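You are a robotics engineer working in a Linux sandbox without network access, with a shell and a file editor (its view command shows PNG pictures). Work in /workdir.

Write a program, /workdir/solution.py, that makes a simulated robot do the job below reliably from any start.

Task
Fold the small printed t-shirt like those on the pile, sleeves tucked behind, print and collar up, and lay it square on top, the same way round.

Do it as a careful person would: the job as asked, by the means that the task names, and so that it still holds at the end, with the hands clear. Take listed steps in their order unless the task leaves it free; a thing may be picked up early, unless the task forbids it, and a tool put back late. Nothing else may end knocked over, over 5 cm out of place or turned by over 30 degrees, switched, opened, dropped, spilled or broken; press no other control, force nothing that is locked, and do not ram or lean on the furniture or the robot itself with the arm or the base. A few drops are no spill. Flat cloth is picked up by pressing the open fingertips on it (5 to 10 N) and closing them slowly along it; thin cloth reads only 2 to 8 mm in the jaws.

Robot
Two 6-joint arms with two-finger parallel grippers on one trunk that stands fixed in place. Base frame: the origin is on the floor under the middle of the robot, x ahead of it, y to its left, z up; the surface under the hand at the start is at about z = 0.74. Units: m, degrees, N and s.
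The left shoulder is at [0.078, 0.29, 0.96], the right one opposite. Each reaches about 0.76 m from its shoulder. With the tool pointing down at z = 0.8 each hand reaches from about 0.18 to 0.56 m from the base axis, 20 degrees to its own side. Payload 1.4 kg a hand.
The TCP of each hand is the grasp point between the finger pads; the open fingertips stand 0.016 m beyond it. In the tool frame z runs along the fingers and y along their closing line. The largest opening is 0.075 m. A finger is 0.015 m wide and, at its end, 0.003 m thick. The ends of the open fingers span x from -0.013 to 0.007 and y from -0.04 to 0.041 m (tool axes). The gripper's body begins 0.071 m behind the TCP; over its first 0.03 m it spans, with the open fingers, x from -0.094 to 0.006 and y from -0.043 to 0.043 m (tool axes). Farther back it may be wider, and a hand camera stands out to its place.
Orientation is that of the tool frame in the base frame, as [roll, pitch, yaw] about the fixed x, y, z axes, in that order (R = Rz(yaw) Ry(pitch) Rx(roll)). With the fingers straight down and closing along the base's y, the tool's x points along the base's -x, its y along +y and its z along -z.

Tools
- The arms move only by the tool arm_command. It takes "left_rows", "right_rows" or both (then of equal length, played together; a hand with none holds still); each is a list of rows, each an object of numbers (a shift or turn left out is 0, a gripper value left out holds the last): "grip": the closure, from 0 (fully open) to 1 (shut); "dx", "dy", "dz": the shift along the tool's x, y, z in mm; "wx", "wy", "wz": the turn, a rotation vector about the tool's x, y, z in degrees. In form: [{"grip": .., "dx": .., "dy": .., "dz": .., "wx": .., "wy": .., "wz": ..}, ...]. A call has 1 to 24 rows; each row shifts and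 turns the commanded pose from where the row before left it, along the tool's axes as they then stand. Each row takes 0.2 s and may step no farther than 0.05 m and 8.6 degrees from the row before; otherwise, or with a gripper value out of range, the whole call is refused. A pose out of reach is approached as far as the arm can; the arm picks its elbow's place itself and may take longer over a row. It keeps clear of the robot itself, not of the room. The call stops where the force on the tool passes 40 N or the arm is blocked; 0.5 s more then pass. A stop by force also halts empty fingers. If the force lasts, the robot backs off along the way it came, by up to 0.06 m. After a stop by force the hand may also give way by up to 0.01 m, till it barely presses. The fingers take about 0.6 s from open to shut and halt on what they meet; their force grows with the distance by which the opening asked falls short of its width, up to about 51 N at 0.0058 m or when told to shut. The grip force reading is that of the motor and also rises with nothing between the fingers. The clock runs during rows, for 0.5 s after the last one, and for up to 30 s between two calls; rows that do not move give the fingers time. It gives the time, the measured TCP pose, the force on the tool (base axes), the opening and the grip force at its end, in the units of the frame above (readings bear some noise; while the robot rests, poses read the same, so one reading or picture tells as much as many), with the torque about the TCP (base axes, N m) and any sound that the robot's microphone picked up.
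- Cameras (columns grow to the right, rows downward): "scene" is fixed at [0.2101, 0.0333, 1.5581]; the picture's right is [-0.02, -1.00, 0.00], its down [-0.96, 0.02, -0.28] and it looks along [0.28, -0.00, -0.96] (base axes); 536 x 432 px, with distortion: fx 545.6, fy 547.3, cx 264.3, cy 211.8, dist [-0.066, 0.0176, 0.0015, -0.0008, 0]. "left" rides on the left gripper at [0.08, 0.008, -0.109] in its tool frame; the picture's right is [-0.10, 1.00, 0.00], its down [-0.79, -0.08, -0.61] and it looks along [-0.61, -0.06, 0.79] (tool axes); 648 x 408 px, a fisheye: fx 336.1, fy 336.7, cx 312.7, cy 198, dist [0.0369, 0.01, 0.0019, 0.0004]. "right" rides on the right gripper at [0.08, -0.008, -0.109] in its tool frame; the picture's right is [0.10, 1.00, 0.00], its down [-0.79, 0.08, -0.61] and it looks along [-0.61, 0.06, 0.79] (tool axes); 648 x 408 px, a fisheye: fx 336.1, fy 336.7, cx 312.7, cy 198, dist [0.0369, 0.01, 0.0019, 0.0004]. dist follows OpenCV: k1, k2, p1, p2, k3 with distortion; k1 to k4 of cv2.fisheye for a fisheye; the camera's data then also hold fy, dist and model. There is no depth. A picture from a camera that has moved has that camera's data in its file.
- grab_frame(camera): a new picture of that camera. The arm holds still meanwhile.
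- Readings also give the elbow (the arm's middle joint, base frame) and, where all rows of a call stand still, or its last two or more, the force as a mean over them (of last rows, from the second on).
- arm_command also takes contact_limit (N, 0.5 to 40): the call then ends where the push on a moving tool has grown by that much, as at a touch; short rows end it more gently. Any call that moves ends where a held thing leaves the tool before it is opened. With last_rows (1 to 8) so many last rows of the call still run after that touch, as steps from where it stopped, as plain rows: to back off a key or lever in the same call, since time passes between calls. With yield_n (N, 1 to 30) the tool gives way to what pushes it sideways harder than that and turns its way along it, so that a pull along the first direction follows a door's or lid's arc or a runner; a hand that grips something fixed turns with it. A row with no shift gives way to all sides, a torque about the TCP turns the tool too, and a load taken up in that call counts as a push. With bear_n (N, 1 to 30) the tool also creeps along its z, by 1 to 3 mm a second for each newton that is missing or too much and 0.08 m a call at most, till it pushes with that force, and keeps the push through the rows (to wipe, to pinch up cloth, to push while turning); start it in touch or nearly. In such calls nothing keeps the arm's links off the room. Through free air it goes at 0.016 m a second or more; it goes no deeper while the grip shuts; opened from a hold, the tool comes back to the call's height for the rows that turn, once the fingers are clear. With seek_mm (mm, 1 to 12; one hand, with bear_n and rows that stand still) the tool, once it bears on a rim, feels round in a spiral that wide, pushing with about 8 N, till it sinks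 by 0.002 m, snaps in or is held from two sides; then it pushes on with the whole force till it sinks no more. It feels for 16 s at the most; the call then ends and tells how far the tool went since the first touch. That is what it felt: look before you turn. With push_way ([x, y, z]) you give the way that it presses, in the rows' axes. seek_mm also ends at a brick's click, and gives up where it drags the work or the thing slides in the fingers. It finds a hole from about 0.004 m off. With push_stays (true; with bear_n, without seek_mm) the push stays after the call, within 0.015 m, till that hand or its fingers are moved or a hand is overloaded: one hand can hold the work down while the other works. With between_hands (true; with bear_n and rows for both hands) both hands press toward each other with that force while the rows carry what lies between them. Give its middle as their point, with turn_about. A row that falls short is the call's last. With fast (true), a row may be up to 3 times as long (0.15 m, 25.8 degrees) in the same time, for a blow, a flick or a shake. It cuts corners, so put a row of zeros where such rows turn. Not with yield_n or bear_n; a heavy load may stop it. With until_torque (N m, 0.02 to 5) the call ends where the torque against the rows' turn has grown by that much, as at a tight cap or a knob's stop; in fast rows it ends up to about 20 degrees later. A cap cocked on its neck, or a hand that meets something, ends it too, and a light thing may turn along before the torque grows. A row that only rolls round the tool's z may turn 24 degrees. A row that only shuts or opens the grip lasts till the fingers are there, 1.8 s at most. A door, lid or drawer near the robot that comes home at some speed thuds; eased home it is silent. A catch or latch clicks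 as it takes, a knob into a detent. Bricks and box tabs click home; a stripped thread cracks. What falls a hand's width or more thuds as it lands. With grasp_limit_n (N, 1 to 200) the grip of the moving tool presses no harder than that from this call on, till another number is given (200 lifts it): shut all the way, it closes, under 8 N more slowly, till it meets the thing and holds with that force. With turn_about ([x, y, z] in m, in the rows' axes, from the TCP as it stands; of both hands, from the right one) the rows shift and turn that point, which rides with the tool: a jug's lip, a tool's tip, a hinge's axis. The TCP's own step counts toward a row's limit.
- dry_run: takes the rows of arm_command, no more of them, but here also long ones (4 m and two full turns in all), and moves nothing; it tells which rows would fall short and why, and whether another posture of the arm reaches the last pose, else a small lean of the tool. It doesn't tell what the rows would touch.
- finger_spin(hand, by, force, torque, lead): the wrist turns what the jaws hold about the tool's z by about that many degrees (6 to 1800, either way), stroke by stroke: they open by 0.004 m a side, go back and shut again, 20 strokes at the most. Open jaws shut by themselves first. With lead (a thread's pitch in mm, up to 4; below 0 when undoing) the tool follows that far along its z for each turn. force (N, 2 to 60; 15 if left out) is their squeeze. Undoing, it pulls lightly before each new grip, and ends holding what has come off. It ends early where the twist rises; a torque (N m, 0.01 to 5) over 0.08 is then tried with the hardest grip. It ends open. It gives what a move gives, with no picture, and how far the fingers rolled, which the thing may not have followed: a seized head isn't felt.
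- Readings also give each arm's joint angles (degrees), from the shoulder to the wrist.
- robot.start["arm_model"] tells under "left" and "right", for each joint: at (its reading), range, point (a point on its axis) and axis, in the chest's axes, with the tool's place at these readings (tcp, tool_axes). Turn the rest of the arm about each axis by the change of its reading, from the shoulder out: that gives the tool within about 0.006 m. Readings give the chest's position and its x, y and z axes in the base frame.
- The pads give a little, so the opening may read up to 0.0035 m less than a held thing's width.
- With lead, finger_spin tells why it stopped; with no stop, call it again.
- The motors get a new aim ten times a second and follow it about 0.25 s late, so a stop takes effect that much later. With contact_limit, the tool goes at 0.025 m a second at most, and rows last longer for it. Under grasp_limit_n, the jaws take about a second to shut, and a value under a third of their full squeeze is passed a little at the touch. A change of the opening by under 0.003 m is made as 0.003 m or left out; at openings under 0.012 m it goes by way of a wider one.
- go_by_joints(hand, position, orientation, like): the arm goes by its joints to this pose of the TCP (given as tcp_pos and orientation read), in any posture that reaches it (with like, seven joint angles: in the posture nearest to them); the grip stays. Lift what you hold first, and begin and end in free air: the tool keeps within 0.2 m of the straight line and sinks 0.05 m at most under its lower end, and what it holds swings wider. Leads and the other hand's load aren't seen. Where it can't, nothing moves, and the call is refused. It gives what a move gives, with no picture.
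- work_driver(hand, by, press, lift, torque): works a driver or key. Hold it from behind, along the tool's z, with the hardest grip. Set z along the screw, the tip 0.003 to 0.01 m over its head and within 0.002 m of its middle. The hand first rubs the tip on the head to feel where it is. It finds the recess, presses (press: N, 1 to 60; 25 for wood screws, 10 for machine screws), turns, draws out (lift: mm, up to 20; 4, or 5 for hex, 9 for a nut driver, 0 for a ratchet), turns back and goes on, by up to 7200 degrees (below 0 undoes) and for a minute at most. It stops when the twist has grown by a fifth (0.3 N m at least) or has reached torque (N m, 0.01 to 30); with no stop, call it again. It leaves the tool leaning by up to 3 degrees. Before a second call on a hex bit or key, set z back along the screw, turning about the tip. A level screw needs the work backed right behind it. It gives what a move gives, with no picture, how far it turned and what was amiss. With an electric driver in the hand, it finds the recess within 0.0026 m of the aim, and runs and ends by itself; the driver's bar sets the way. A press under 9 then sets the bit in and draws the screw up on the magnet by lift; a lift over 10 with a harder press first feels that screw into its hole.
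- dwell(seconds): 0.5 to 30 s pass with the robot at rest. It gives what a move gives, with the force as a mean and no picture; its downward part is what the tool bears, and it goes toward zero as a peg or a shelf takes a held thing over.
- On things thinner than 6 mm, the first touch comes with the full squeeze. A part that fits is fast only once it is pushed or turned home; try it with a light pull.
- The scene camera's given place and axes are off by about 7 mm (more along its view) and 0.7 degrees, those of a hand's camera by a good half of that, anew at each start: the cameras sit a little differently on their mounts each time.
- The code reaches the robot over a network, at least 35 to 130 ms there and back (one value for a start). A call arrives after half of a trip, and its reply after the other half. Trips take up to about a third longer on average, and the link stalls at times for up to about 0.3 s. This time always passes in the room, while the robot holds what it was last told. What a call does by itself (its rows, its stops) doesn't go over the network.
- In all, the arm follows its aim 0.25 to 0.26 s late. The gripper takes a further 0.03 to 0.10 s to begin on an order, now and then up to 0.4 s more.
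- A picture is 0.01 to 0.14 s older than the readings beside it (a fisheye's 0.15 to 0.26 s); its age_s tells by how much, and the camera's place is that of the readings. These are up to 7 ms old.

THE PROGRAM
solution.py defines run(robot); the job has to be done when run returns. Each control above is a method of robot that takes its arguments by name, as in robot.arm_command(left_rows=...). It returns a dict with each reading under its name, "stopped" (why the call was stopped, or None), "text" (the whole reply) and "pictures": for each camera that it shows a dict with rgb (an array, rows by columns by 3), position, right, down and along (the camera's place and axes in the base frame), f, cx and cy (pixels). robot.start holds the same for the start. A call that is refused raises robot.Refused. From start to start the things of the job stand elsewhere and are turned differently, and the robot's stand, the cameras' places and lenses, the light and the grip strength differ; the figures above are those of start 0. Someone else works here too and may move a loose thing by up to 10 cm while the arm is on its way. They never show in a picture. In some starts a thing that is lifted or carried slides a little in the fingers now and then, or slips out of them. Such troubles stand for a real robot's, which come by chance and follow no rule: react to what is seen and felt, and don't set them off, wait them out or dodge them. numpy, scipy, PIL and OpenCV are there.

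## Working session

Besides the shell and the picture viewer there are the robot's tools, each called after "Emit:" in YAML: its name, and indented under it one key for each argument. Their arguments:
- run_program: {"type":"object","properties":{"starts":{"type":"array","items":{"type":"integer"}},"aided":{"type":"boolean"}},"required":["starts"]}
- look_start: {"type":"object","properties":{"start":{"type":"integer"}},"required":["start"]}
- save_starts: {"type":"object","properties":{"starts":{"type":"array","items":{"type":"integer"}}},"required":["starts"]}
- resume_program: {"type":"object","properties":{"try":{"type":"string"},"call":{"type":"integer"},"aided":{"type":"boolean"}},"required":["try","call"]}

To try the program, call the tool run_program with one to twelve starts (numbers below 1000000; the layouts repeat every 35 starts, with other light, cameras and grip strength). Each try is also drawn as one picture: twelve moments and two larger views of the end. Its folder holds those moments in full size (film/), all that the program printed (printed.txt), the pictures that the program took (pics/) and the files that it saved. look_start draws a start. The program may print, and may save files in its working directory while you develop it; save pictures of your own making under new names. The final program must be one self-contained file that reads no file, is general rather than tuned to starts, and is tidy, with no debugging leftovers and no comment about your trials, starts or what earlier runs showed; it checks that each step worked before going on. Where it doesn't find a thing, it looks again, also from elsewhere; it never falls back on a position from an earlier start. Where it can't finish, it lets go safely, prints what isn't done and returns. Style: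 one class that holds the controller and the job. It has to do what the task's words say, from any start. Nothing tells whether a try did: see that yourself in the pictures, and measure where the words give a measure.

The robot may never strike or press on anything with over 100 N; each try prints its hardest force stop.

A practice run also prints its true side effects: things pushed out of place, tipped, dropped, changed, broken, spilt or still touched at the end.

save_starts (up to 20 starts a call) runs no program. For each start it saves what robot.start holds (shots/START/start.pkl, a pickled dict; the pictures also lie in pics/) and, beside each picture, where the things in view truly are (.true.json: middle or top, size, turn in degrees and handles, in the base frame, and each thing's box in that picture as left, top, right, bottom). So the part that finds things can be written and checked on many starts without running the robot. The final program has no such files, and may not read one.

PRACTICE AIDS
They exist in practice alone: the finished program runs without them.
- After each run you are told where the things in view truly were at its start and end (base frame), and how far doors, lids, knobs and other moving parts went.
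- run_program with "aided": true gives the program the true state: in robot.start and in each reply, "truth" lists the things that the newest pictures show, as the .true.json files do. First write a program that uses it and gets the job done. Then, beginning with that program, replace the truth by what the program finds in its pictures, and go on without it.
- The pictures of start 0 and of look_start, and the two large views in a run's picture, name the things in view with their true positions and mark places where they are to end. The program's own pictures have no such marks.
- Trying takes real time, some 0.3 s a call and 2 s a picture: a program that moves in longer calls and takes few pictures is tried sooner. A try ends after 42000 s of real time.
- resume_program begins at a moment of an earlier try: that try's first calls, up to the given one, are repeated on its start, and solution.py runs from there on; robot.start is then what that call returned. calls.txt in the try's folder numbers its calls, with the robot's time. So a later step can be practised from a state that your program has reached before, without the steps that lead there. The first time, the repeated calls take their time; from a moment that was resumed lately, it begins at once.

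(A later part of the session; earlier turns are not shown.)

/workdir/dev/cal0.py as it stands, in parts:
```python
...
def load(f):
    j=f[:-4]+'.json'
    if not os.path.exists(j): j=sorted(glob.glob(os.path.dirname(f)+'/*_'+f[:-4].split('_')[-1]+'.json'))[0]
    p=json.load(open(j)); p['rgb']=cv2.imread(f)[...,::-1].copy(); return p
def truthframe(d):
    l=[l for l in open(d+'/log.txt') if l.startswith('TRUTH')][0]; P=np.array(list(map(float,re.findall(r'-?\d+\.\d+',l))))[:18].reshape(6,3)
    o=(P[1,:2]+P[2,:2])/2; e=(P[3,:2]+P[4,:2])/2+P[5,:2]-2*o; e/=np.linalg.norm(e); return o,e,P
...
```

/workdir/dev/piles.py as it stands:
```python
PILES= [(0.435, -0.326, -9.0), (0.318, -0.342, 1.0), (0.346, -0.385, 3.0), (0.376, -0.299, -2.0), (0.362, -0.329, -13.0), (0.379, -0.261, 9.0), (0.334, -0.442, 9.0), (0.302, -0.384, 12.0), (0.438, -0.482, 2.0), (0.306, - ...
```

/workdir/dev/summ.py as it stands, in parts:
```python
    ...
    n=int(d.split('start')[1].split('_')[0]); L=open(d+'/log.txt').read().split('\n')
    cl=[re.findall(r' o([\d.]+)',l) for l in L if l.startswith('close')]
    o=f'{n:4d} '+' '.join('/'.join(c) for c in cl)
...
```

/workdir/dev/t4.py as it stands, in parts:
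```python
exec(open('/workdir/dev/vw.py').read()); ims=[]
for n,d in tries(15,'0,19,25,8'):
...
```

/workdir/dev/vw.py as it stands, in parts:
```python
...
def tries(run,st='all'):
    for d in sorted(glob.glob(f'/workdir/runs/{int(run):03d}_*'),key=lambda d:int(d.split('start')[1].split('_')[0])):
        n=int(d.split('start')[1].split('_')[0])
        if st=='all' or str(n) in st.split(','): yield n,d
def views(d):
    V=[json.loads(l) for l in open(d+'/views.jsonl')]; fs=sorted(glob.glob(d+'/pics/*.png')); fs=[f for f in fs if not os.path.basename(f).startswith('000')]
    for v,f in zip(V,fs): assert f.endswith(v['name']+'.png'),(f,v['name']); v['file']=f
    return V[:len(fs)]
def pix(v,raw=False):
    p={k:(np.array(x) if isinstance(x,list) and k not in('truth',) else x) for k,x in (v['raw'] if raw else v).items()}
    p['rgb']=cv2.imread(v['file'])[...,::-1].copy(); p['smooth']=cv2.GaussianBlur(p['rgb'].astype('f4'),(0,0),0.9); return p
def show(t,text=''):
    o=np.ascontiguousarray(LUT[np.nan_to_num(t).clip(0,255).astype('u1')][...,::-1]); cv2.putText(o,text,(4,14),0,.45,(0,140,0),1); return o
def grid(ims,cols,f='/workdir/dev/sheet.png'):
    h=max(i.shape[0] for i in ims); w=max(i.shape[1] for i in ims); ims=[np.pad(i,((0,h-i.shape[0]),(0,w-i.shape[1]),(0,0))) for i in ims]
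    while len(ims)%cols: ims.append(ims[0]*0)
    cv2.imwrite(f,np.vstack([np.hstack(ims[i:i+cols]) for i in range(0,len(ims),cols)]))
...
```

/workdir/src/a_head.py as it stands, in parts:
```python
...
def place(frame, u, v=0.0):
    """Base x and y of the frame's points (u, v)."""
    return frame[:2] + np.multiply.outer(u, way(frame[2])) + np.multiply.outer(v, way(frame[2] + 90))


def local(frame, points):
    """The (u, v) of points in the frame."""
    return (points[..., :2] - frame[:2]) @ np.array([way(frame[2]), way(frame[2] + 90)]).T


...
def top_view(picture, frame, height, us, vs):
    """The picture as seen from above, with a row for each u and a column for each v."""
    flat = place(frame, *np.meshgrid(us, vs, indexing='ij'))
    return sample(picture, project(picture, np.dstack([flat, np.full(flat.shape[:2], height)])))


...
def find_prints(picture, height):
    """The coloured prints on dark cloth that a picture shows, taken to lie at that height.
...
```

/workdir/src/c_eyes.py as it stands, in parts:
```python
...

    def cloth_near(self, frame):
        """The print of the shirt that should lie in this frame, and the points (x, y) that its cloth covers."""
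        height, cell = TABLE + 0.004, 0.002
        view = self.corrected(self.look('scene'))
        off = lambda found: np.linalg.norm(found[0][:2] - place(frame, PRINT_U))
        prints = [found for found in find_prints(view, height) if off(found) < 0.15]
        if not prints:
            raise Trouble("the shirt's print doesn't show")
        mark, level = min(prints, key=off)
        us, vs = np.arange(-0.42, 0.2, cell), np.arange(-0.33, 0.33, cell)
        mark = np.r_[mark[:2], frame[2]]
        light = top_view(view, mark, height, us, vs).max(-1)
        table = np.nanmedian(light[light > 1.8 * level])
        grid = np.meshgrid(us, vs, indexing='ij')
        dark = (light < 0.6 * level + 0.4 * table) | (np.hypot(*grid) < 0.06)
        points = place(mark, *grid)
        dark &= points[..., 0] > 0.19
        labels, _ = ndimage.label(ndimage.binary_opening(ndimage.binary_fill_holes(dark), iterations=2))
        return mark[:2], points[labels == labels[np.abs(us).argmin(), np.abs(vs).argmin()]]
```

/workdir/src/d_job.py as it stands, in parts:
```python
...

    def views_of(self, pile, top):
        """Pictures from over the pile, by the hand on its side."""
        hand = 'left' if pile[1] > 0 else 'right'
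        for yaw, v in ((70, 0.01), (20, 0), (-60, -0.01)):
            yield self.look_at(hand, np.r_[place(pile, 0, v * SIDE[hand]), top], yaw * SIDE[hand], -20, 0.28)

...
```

```bash
cd /workdir; cat > dev/ev.py <<'E'
# ev.py run starts|all mode: f = final views, t = after each tuck
exec(open('/workdir/dev/vw.py').read())
run,st,mode=sys.argv[1:4]; ims=[]
def pile_of(V):
    for v in V[::-1]:
        P=[t for t in v['truth'] if t['name'].startswith('folded') and t['centre'][2]>0.785]
        if P: return np.r_[P[0]['centre'][:2],P[0]['yaw']+90]
for n,d in tries(run,st):
    V=views(d); L=open(d+'/log.txt').read().split('\n'); var=L[0].replace('_PINCH','').replace("'",'').replace(' ','')
    cl=' '.join('/'.join(re.findall(r' o([\d.]+)',l)).replace('75.0','-') for l in L if l.startswith('close'))
    print(n,var,cl,[l.split()[-1] for l in L if l.startswith('>> find_strip')],[l.strip()[:130] for l in L if l.startswith('      !') or 'Trouble:' in l or l.startswith('SAY')][:4])
    if 't' in mode:
        for v in [v for v in V if v['tag']=='cloth_near'][:2]:
            T=[t for t in v['truth'] if t['name'].startswith('small')]; p=pix(v)
            m=min(find_prints(p,0.746),key=lambda r:abs(r[0][1]))[0]
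            ims.append(show(top_view(p,m,0.746,np.arange(0.16,-0.37,-0.0016),np.arange(0.25,-0.25,-0.0016)),str(n)))
    if 'f' in mode and any(l.startswith('>> find_strip') for l in L):
        last=[v for v in V if v['tag']=='views_of'][-3:]; F=pile_of(V)
        if F is None: F=np.array(PILES[n%35])
        us,vs=np.arange(0.165,-0.165,-0.001),np.arange(0.155,-0.155,-0.001); T=[top_view(pix(v),F,0.815,us,vs) for v in last]
        for k in (0,2):
            t=T[k].copy()
            for o in T[1],T[2-k]: t=np.where(np.isnan(t),o,t)
            o=show(t,str(n)); cv2.rectangle(o,(155-94,165-114),(155+94,165+114),(0,200,0),1); ims.append(o)
grid(ims,6)
E
python3 dev/ev.py 16 all f
```

```text
1 {HEM:(0.022,0.07),SHOULDER:(0.4,0.07),FOLD:0.055,CARRY_TILT:60} 3.0/- 3.0/4.0 3.0/3.0 3.2/3.7 ['0.1493'] []
3 {HEM:(0.022,0.062),SHOULDER:(0.4,0.068),FOLD:0.036,CARRY_TILT:38} 3.2/- 3.0/4.3 4.0/3.2 5.3/2.5 ['0.1561'] []
4 {HEM:(0.022,0.07),SHOULDER:(0.4,0.07),FOLD:0.04,CARRY_TILT:38} 2.9/74.9 2.9/4.4 2.9/3.1 4.4/5.5 ['0.1504'] []
5 {HEM:(0.022,0.07),SHOULDER:(0.4,0.07),FOLD:0.04,CARRY_TILT:60} 3.1/2.9 3.1/3.4 4.7/3.9 ['0.1482'] []
12 {HEM:(0.022,0.062),SHOULDER:(0.4,0.068),FOLD:0.036,CARRY_TILT:38}  [] ["! left hand OOR: row 10 (row 10: the arm would meet the robot's body; short by 0.004 m and 1.0 degrees)", "! left hand OOR: row 1 (row 1: the arm would meet the robot's body; short by 0.022 m and 2.0 degrees)", "! left hand OOR: row 1 (row 1: the arm would meet the robot's body; short by 0.022 m and 3.0 degrees)", "! left hand OOR: row 1 (row 1: the arm would meet the robot's body; short by 0.021 m and 3.0 degrees)"]
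13 {HEM:(0.022,0.075),SHOULDER:(0.4,0.075),FOLD:0.05,CARRY_TILT:38} 3.0/- 3.0/2.7 [] ["<run_path>.Trouble: the shirt's open side doesn't lie flat"]
14 {HEM:(0.022,0.07),SHOULDER:(0.4,0.07),FOLD:0.045,CARRY_TILT:38} 74.9/3.1 3.4/3.1 3.1/3.6 5.2/4.7 ['0.1575'] []
16 {HEM:(0.022,0.07),SHOULDER:(0.4,0.07),FOLD:0.04,CARRY_TILT:60} 3.0/- 3.0/3.4 2.9/74.9 2.9/2.9 5.5/4.9 ['0.1519'] []
17 {HEM:(0.022,0.07),SHOULDER:(0.4,0.07),FOLD:0.04,CARRY_TILT:38} 3.0/3.0 3.0/3.4 5.7/4.9 ['0.147'] []
27 {HEM:(0.022,0.075),SHOULDER:(0.4,0.075),FOLD:0.05,CARRY_TILT:38} 3.0/- 2.9/3.0 3.6/3.0 6.1/4.0 ['0.1581'] []
30 {HEM:(0.022,0.07),SHOULDER:(0.4,0.07),FOLD:0.055,CARRY_TILT:60} 3.3/- 3.3/4.2 3.0/3.0 4.5/4.8 ['0.1481'] []
31 {HEM:(0.022,0.07),SHOULDER:(0.4,0.07),FOLD:0.055,CARRY_TILT:38} 3.6/- 3.6/3.4 3.0/3.0 4.9/1.8 ['0.1455'] []
```

View /workdir/dev/sheet.png

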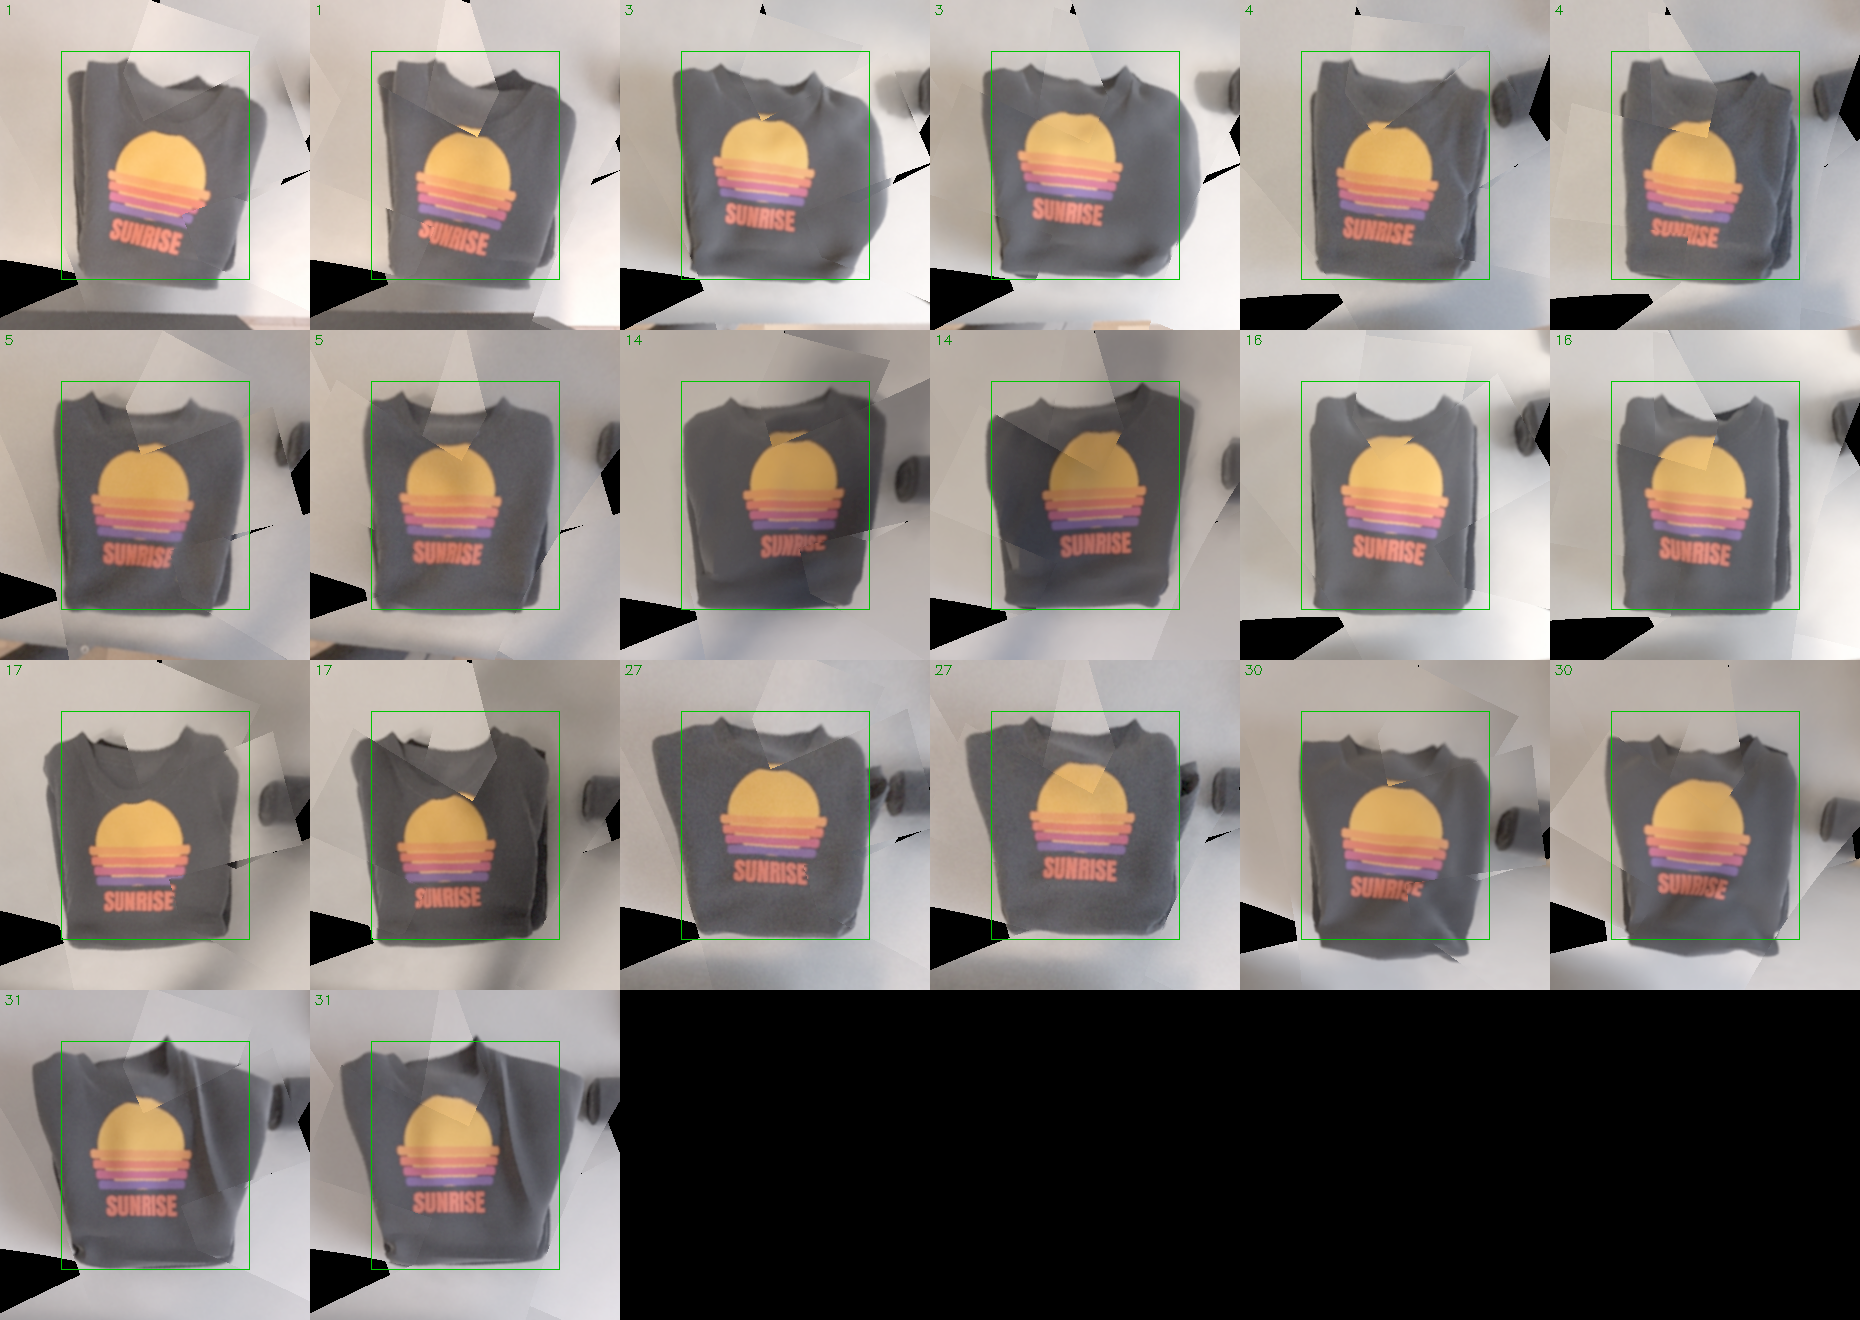

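```bash
cd /workdir; python3 dev/ev.py 16 all t >/dev/null; cat > dev/tr.py <<'E'
# truth of the cloth at each scene look, in the frame of the strip / the pile
exec(open('/workdir/dev/vw.py').read())
for n,d in tries(*sys.argv[1:3]):
    V=views(d); o='%3d'%n; L=open(d+'/log.txt').read()
    g=lambda v:[t for t in v['truth'] if t['name'].startswith('small')]
    m=re.findall(r'>> find_strip (\[.*?\])',L)
    if not m: continue
    F=np.array(eval(m[-1])); f=lambda F,t:' '.join('(%d %d)'%tuple(1000*local(F,np.array(p))) for p in t['own_corners']+[t['neck']])
    t=g([v for v in V if v['tag']=='cloth_near'][-1])
    if t: o+=' strip '+f(F,t[0])
    P=[t for v in V for t in v['truth'] if t['name'].startswith('folded') and t['centre'][2]>0.785]; t=g(V[-1])
    if t and P: o+=' | laid '+f(np.r_[P[-1]['centre'][:2],P[-1]['yaw']+90],t[0])+' top %.0f open %.2f'%(1000*(t[0]['top_z']-0.802),t[0]['lies_open']); o+=' C '+' '.join('(%d %d)'%tuple(1000*local(np.r_[P[-1]['centre'][:2],P[-1]['yaw']+90],np.array(p))) for p in t[0]['corners']) if len(sys.argv)>3 else ''
    print(o)
E
python3 dev/tr.py 16 all c; grep -v look_at runs/016_start12/log.txt | cut -c1-200 | tail -32 | head -12
```

```text
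  1 strip (-216 -12) (-228 -33) (108 -21) (119 21) (200 8) | laid (106 21) (77 -91) (8 -41) (35 8) (77 -14) top 41 open 0.25 C (-121 -58) (77 -91) (92 89) (-109 71)
  3 strip (-203 -13) (-218 -34) (111 -10) (130 18) (215 12) | laid (83 20) (68 -49) (45 -105) (54 -40) (100 8) top 36 open 0.29 C (-101 -72) (61 -115) (103 103) (-97 84)
  4 strip (-202 -37) (-228 -33) (107 -28) (144 18) (203 3) | laid (83 -31) (74 -76) (-5 -25) (37 17) (86 -4) top 43 open 0.23 C (-105 -62) (69 -83) (102 71) (-93 79)
  5 strip (-203 -9) (-204 -11) (87 8) (125 42) (218 12) | laid (62 30) (79 -54) (0 10) (53 19) (95 12) top 42 open 0.25 C (-105 87) (-111 -55) (82 -85) (96 97)
 14 strip (-214 25) (-201 17) (134 -31) (120 25) (215 -8) | laid (85 51) (69 -42) (57 -23) (19 25) (99 -8) top 37 open 0.27 C (-103 81) (-105 -74) (90 -113) (83 86)
 16 strip (-204 -4) (-211 -2) (115 -17) (137 15) (218 10) | laid (48 27) (68 -40) (11 -19) (41 20) (88 -4) top 46 open 0.22 C (-108 -61) (92 -68) (101 79) (-102 77)
 17 strip (-219 -2) (-221 -15) (101 -30) (116 8) (202 7) | laid (90 53) (63 -40) (5 -27) (34 0) (83 15) top 41 open 0.25 C (-112 81) (-105 -64) (61 -88) (78 107)
 27 strip (-206 17) (-211 -16) (124 -21) (128 11) (215 8) | laid (93 83) (59 -97) (30 22) (58 32) (102 5) top 37 open 0.29 C (-103 79) (-100 -70) (63 -107) (87 128)
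 30 strip (-195 -23) (-214 -29) (123 -27) (144 13) (217 6) | laid (70 16) (51 -72) (26 -16) (38 26) (91 0) top 44 open 0.25 C (-112 73) (-120 -64) (73 -85) (93 94)
 31 strip (-200 -10) (-205 -7) (108 -26) (139 14) (217 9) | laid (89 62) (51 -65) (88 -40) (69 -8) (111 37) top 36 open 0.29 C (-102 74) (-97 -68) (82 -123) (95 121)
      ! left hand OOR: row 1 (row 1: the arm would meet the robot's body; short by 0.022 m and 2.0 degrees)
press_on   t=67.0 r=317 n3 | 0.210 -0.043 0.746 e(1 -5 4) Fz10 o48.1 | 0.294 -0.416 1.000 e(0 0 0) Fz-1 o75.1
      ! left hand OOR: row 1 (row 1: the arm would meet the robot's body; short by 0.022 m and 3.0 degrees)
press_on   t=67.8 r=354 n3 | 0.210 -0.043 0.746 e(1 -5 4) Fz10 o48.1 | 0.294 -0.416 1.000 e(0 0 0) Fz-1 o75.1
      ! left hand OOR: row 1 (row 1: the arm would meet the robot's body; short by 0.021 m and 3.0 degrees)
Traceback (most recent call last):
  File "solution.py", line 819, in run
    try: globals().get('JOB',Dev.run)(Dev(robot))
         ~~~~~~~~~~~~~~~~~~~~~~~~~~~~^^^^^^^^^^^^
  File "solution.py", line 758, in run
    shirt = self.tuck_sides(shirt, pile)
  File "solution.py", line 698, in tuck_sides
```

View /workdir/dev/sheet.png

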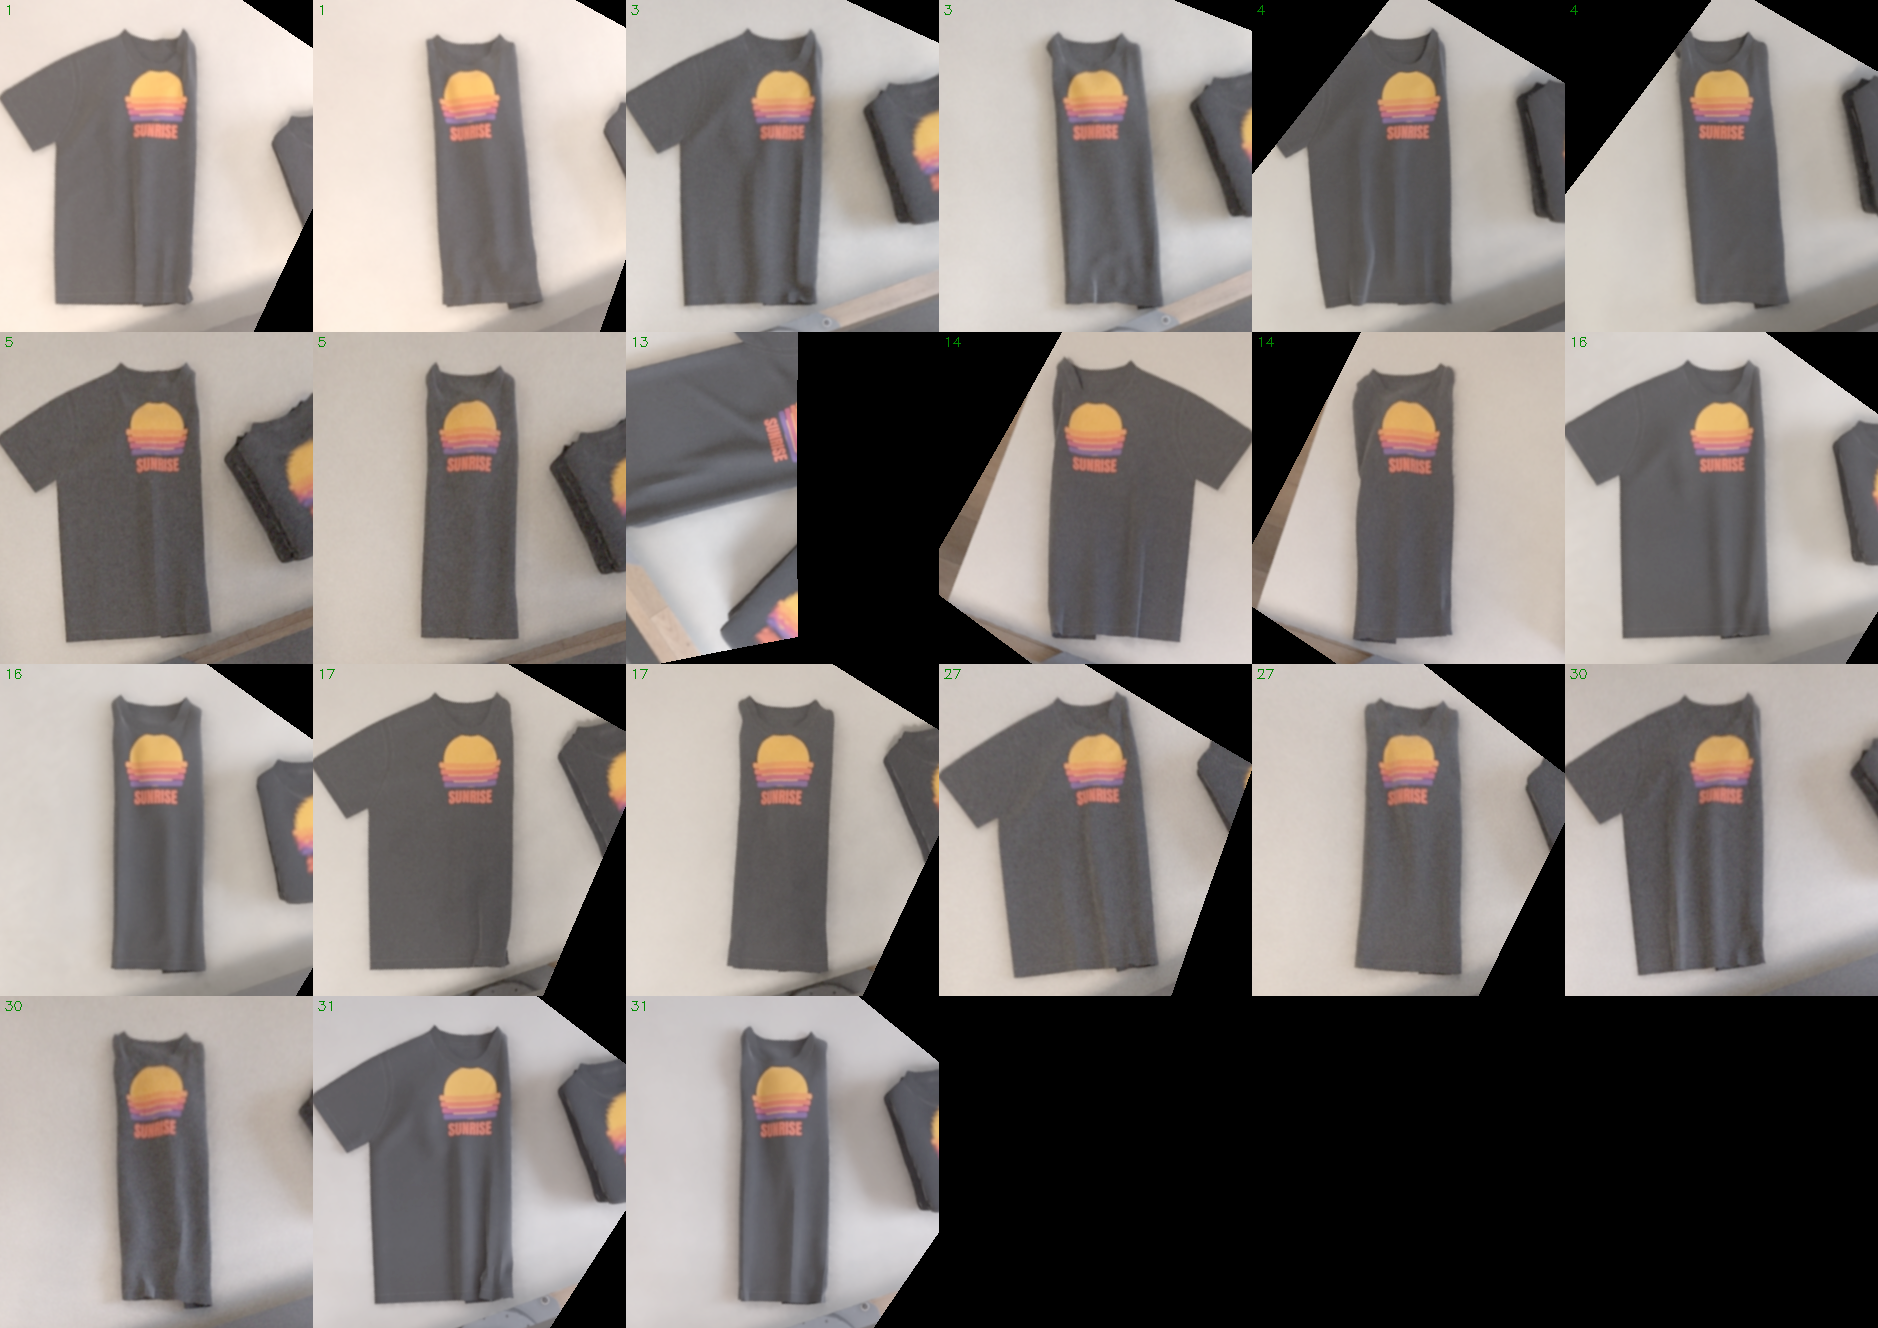

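```bash
cd /workdir; for n in 1 3 4 5 14 16 17 27 30 31; do echo -n "$n "; grep -B1 '^close' runs/016_start$n/log.txt | tail -2 | sed 's/ r=[0-9]* n[0-9]*//; s/t=[0-9.]*//' | tr '\n' ' ' | sed 's/0\.[0-9]* -\?0\.[0-9]* 0\.[0-9]* //g'; echo; done; grep -A12 'find_strip' runs/016_start5/log.txt | cut -c1-160; cat > dev/t4.py <<'E'
exec(open('/workdir/dev/vw.py').read()); ims=[]
for n,d in tries(16,'13,31,14,1'):
    v=[v for v in views(d) if v['tag']=='cloth_near'][0]; p=pix(v); r=find_prints(p,0.746); print(r)
    t=np.nan_to_num(top_view(p,np.r_[r[-1][0][:2],0],0.746,np.arange(0.15,-0.15,-0.001),np.arange(0.15,-0.15,-0.001))); light=t.max(-1); col=light-t.min(-1)
    ims+= [show(t),show(np.dstack([255*((col>0.5*light)&(col>45)),255*((col>0.35*light)&(col>30)),col*0]))]
grid(ims,4)
E
python3 dev/t4.py
```

```text
1 press_on    | e(0 -1 4) Fz10 o47.8 | e(4 -5 8) Fz15 o48.0 close       | e(-6 2 4) Fz11 o3.2 | e(3 -3 7) Fz15 o3.7 
3 press_on    | e(-2 -3 6) Fz10 o48.1 | e(5 -6 5) Fz16 o48.4 close       | e(-2 -3 5) Fz11 o5.3 | e(4 -5 4) Fz16 o2.5 
4 press_on    | e(1 -2 9) Fz10 o47.6 | e(4 -6 5) Fz14 o47.6 close       | e(-1 -1 9) Fz12 o4.4 | e(3 -7 4) Fz14 o5.5 
5 press_on    | e(2 -1 3) Fz8 o47.3 | e(6 -7 5) Fz14 o47.8 close       | e(-3 1 3) Fz10 o4.7 | e(6 -8 4) Fz15 o3.9 
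14 press_on    | e(2 1 4) Fz12 o48.1 | e(1 3 9) Fz12 o47.6 close       | e(3 1 4) Fz12 o5.2 | e(1 3 9) Fz12 o4.7 
16 press_on    | e(-1 -3 3) Fz7 o48.1 | e(6 -7 6) Fz16 o48.1 close       | e(-2 -2 3) Fz12 o5.5 | e(5 -7 5) Fz17 o4.9 
17 press_on    | e(1 -1 4) Fz9 o48.3 | e(2 -6 2) Fz14 o47.9 close       | e(-2 0 4) Fz11 o5.7 | e(0 -6 1) Fz15 o4.9 
27 press_on    | e(-1 -1 6) Fz10 o47.9 | e(6 -6 5) Fz14 o47.7 close       | e(-2 -1 5) Fz10 o6.1 | e(5 -5 4) Fz14 o4.0 
30 press_on    | e(0 -3 5) Fz9 o48.3 | e(3 -3 2) Fz13 o47.7 close       | e(-2 -2 5) Fz11 o4.5 | e(-1 0 2) Fz14 o4.8 
31 press_on    | e(1 -3 5) Fz9 o47.8 | e(6 -6 5) Fz17 o47.7 close       | e(-4 -2 5) Fz10 o4.9 | e(6 -6 4) Fz16 o1.8 
>> find_strip [0.4309, -0.0255, -18.6001] 0.1482
lay_on     t=102.5 r=1261 n19 | 0.452 0.052 0.891 e(-5 1 -1) Fz-1 o74.9 | 0.402 -0.103 0.887 e(-3 -2 -5) Fz1 o74.9
press_on   t=105.4 r=1336 n11 | 0.446 0.011 0.745 e(2 -1 3) Fz8 o47.3 | 0.424 -0.071 0.747 e(6 -7 5) Fz14 o47.8
close      t=107.3 r=1445 n1 | 0.441 0.013 0.745 e(-3 1 3) Fz10 o4.7 | 0.424 -0.072 0.746 e(6 -8 4) Fz15 o3.9
lay_on     t=112.0 r=1633 n20 | 0.489 -0.202 1.065 e(-2 -5 10) Fz1 o4.4 | 0.497 -0.282 1.051 e(-8 0 -3) Fz-0 o3.6
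lay_on     t=116.0 r=1783 n16 | 0.274 -0.234 0.836 e(4 -2 8) Fz0 o4.4 | 0.283 -0.315 0.825 e(0 1 -3) Fz-0 o3.4
release    t=121.6 r=1982 n1 | 0.273 -0.234 0.835 e(3 -2 7) Fz1 o22.4 | 0.283 -0.319 0.824 e(0 -2 -4) Fz-1 o21.6
release    t=126.5 r=2060 n21 | 0.292 0.417 1.000 e(-8 -3 0) Fz-1 o74.9 | 0.293 -0.418 0.999 e(-7 2 -1) Fz-0 o74.9
look_at    t=129.3 r=2067 n11 | 0.291 0.419 1.000 e(-9 -1 0) Fz-1 o74.9 | 0.358 -0.262 0.957 e(-11 2 3) Fz-1 o74.9
look_at    t=131.9 r=2077 n10 | 0.291 0.419 1.000 e(-9 -1 0) Fz-2 o74.9 | 0.331 -0.261 0.951 e(-11 -3 1) Fz-1 o74.9
look_at    t=135.5 r=2087 n14 | 0.291 0.419 1.001 e(-9 -1 1) Fz-2 o74.9 | 0.344 -0.262 0.957 e(-9 -5 4) Fz2 o74.9
run        t=138.5 r=2096 n12 | 0.291 0.419 1.001 e(-9 -1 1) Fz-2 o74.9 | 0.293 -0.416 1.000 e(-7 4 0) Fz-1 o74.9
[(array([  0.531,  -0.106, -18.363]), np.float32(54.58741))]
[(array([ 0.338, -0.325, 24.809]), np.float32(50.259125)), (array([ 0.502, -0.076, 56.179]), np.float32(36.467735))]
[(array([ 0.439, -0.49 , -3.561]), np.float32(28.168335)), (array([ 0.535,  0.098, 21.483]), np.float32(35.327744))]
[(array([ 0.4  , -0.345, -2.525]), np.float32(38.591988)), (array([  0.532,  -0.108, -20.004]), np.float32(38.69366))]
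```

View /workdir/dev/sheet.png

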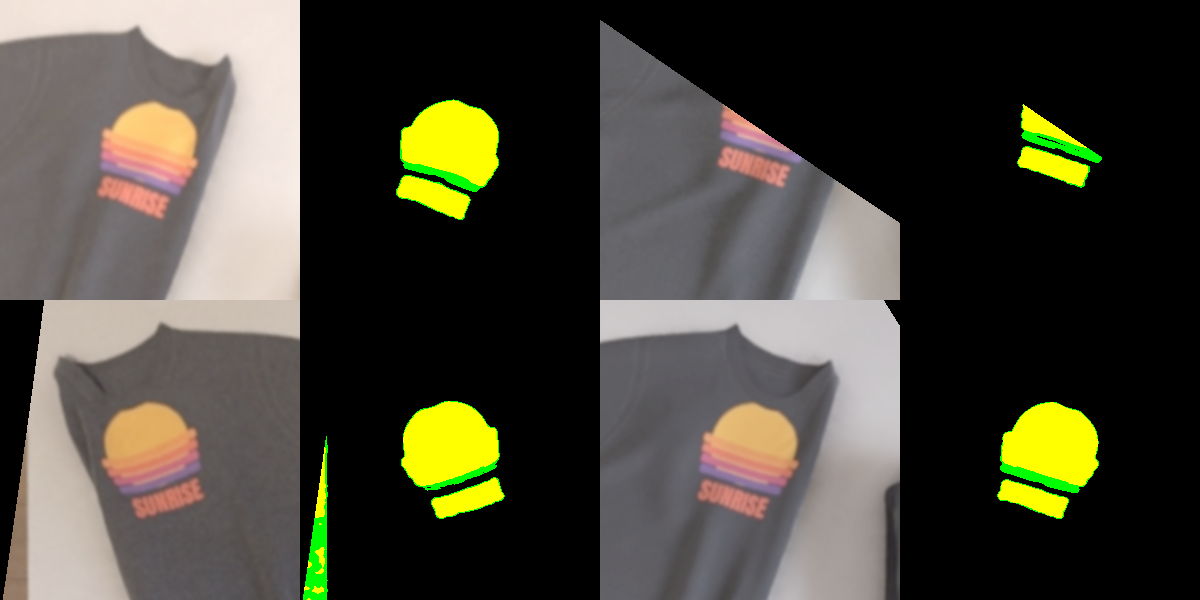

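```bash
cd /workdir; cat > dev/t4.py <<'E'
exec(open('/workdir/dev/vw.py').read()); import coll
ims=[]
fs=[f'shots/{n}/pics/000_scene.json' for n in range(35)]+[d+'/pics/000_scene.json' for d in glob.glob('runs/01[1-3]*') if int(d.split('start')[1])>34]
seen=set()
for f in fs:
    if not os.path.exists(f): f=sorted(glob.glob(os.path.dirname(f)+'/*scene.json'))[0]
    p={k:(np.array(v) if isinstance(v,list) else v) for k,v in json.load(open(f)).items()}
    if tuple(p['position']) in seen: continue
    seen.add(tuple(p['position'])); im=cv2.imread(f[:-4]+'png'); p['smooth']=im.astype('f4')
    t=top_view(p,np.zeros(3),0.745,np.arange(0.85,0.05,-0.005),np.arange(0.5,-0.6,-0.005)); o=show(t[...,::-1],re.findall(r'(\d+)/pics',f)[0])
    for sg in(1,-1): cv2.polylines(o,[((np.array([.5,.85])-place(np.array([.235,-.035*sg,20*sg]),np.array([0,.45,.45,0]),np.array([.09,.09,-.09,-.17])*sg)[:,::-1])/.005).astype('i4')],True,(0,255,0),1)
    ims.append(o)
grid(ims,9)
E
python3 dev/t4.py
```

```text
(no output)
```

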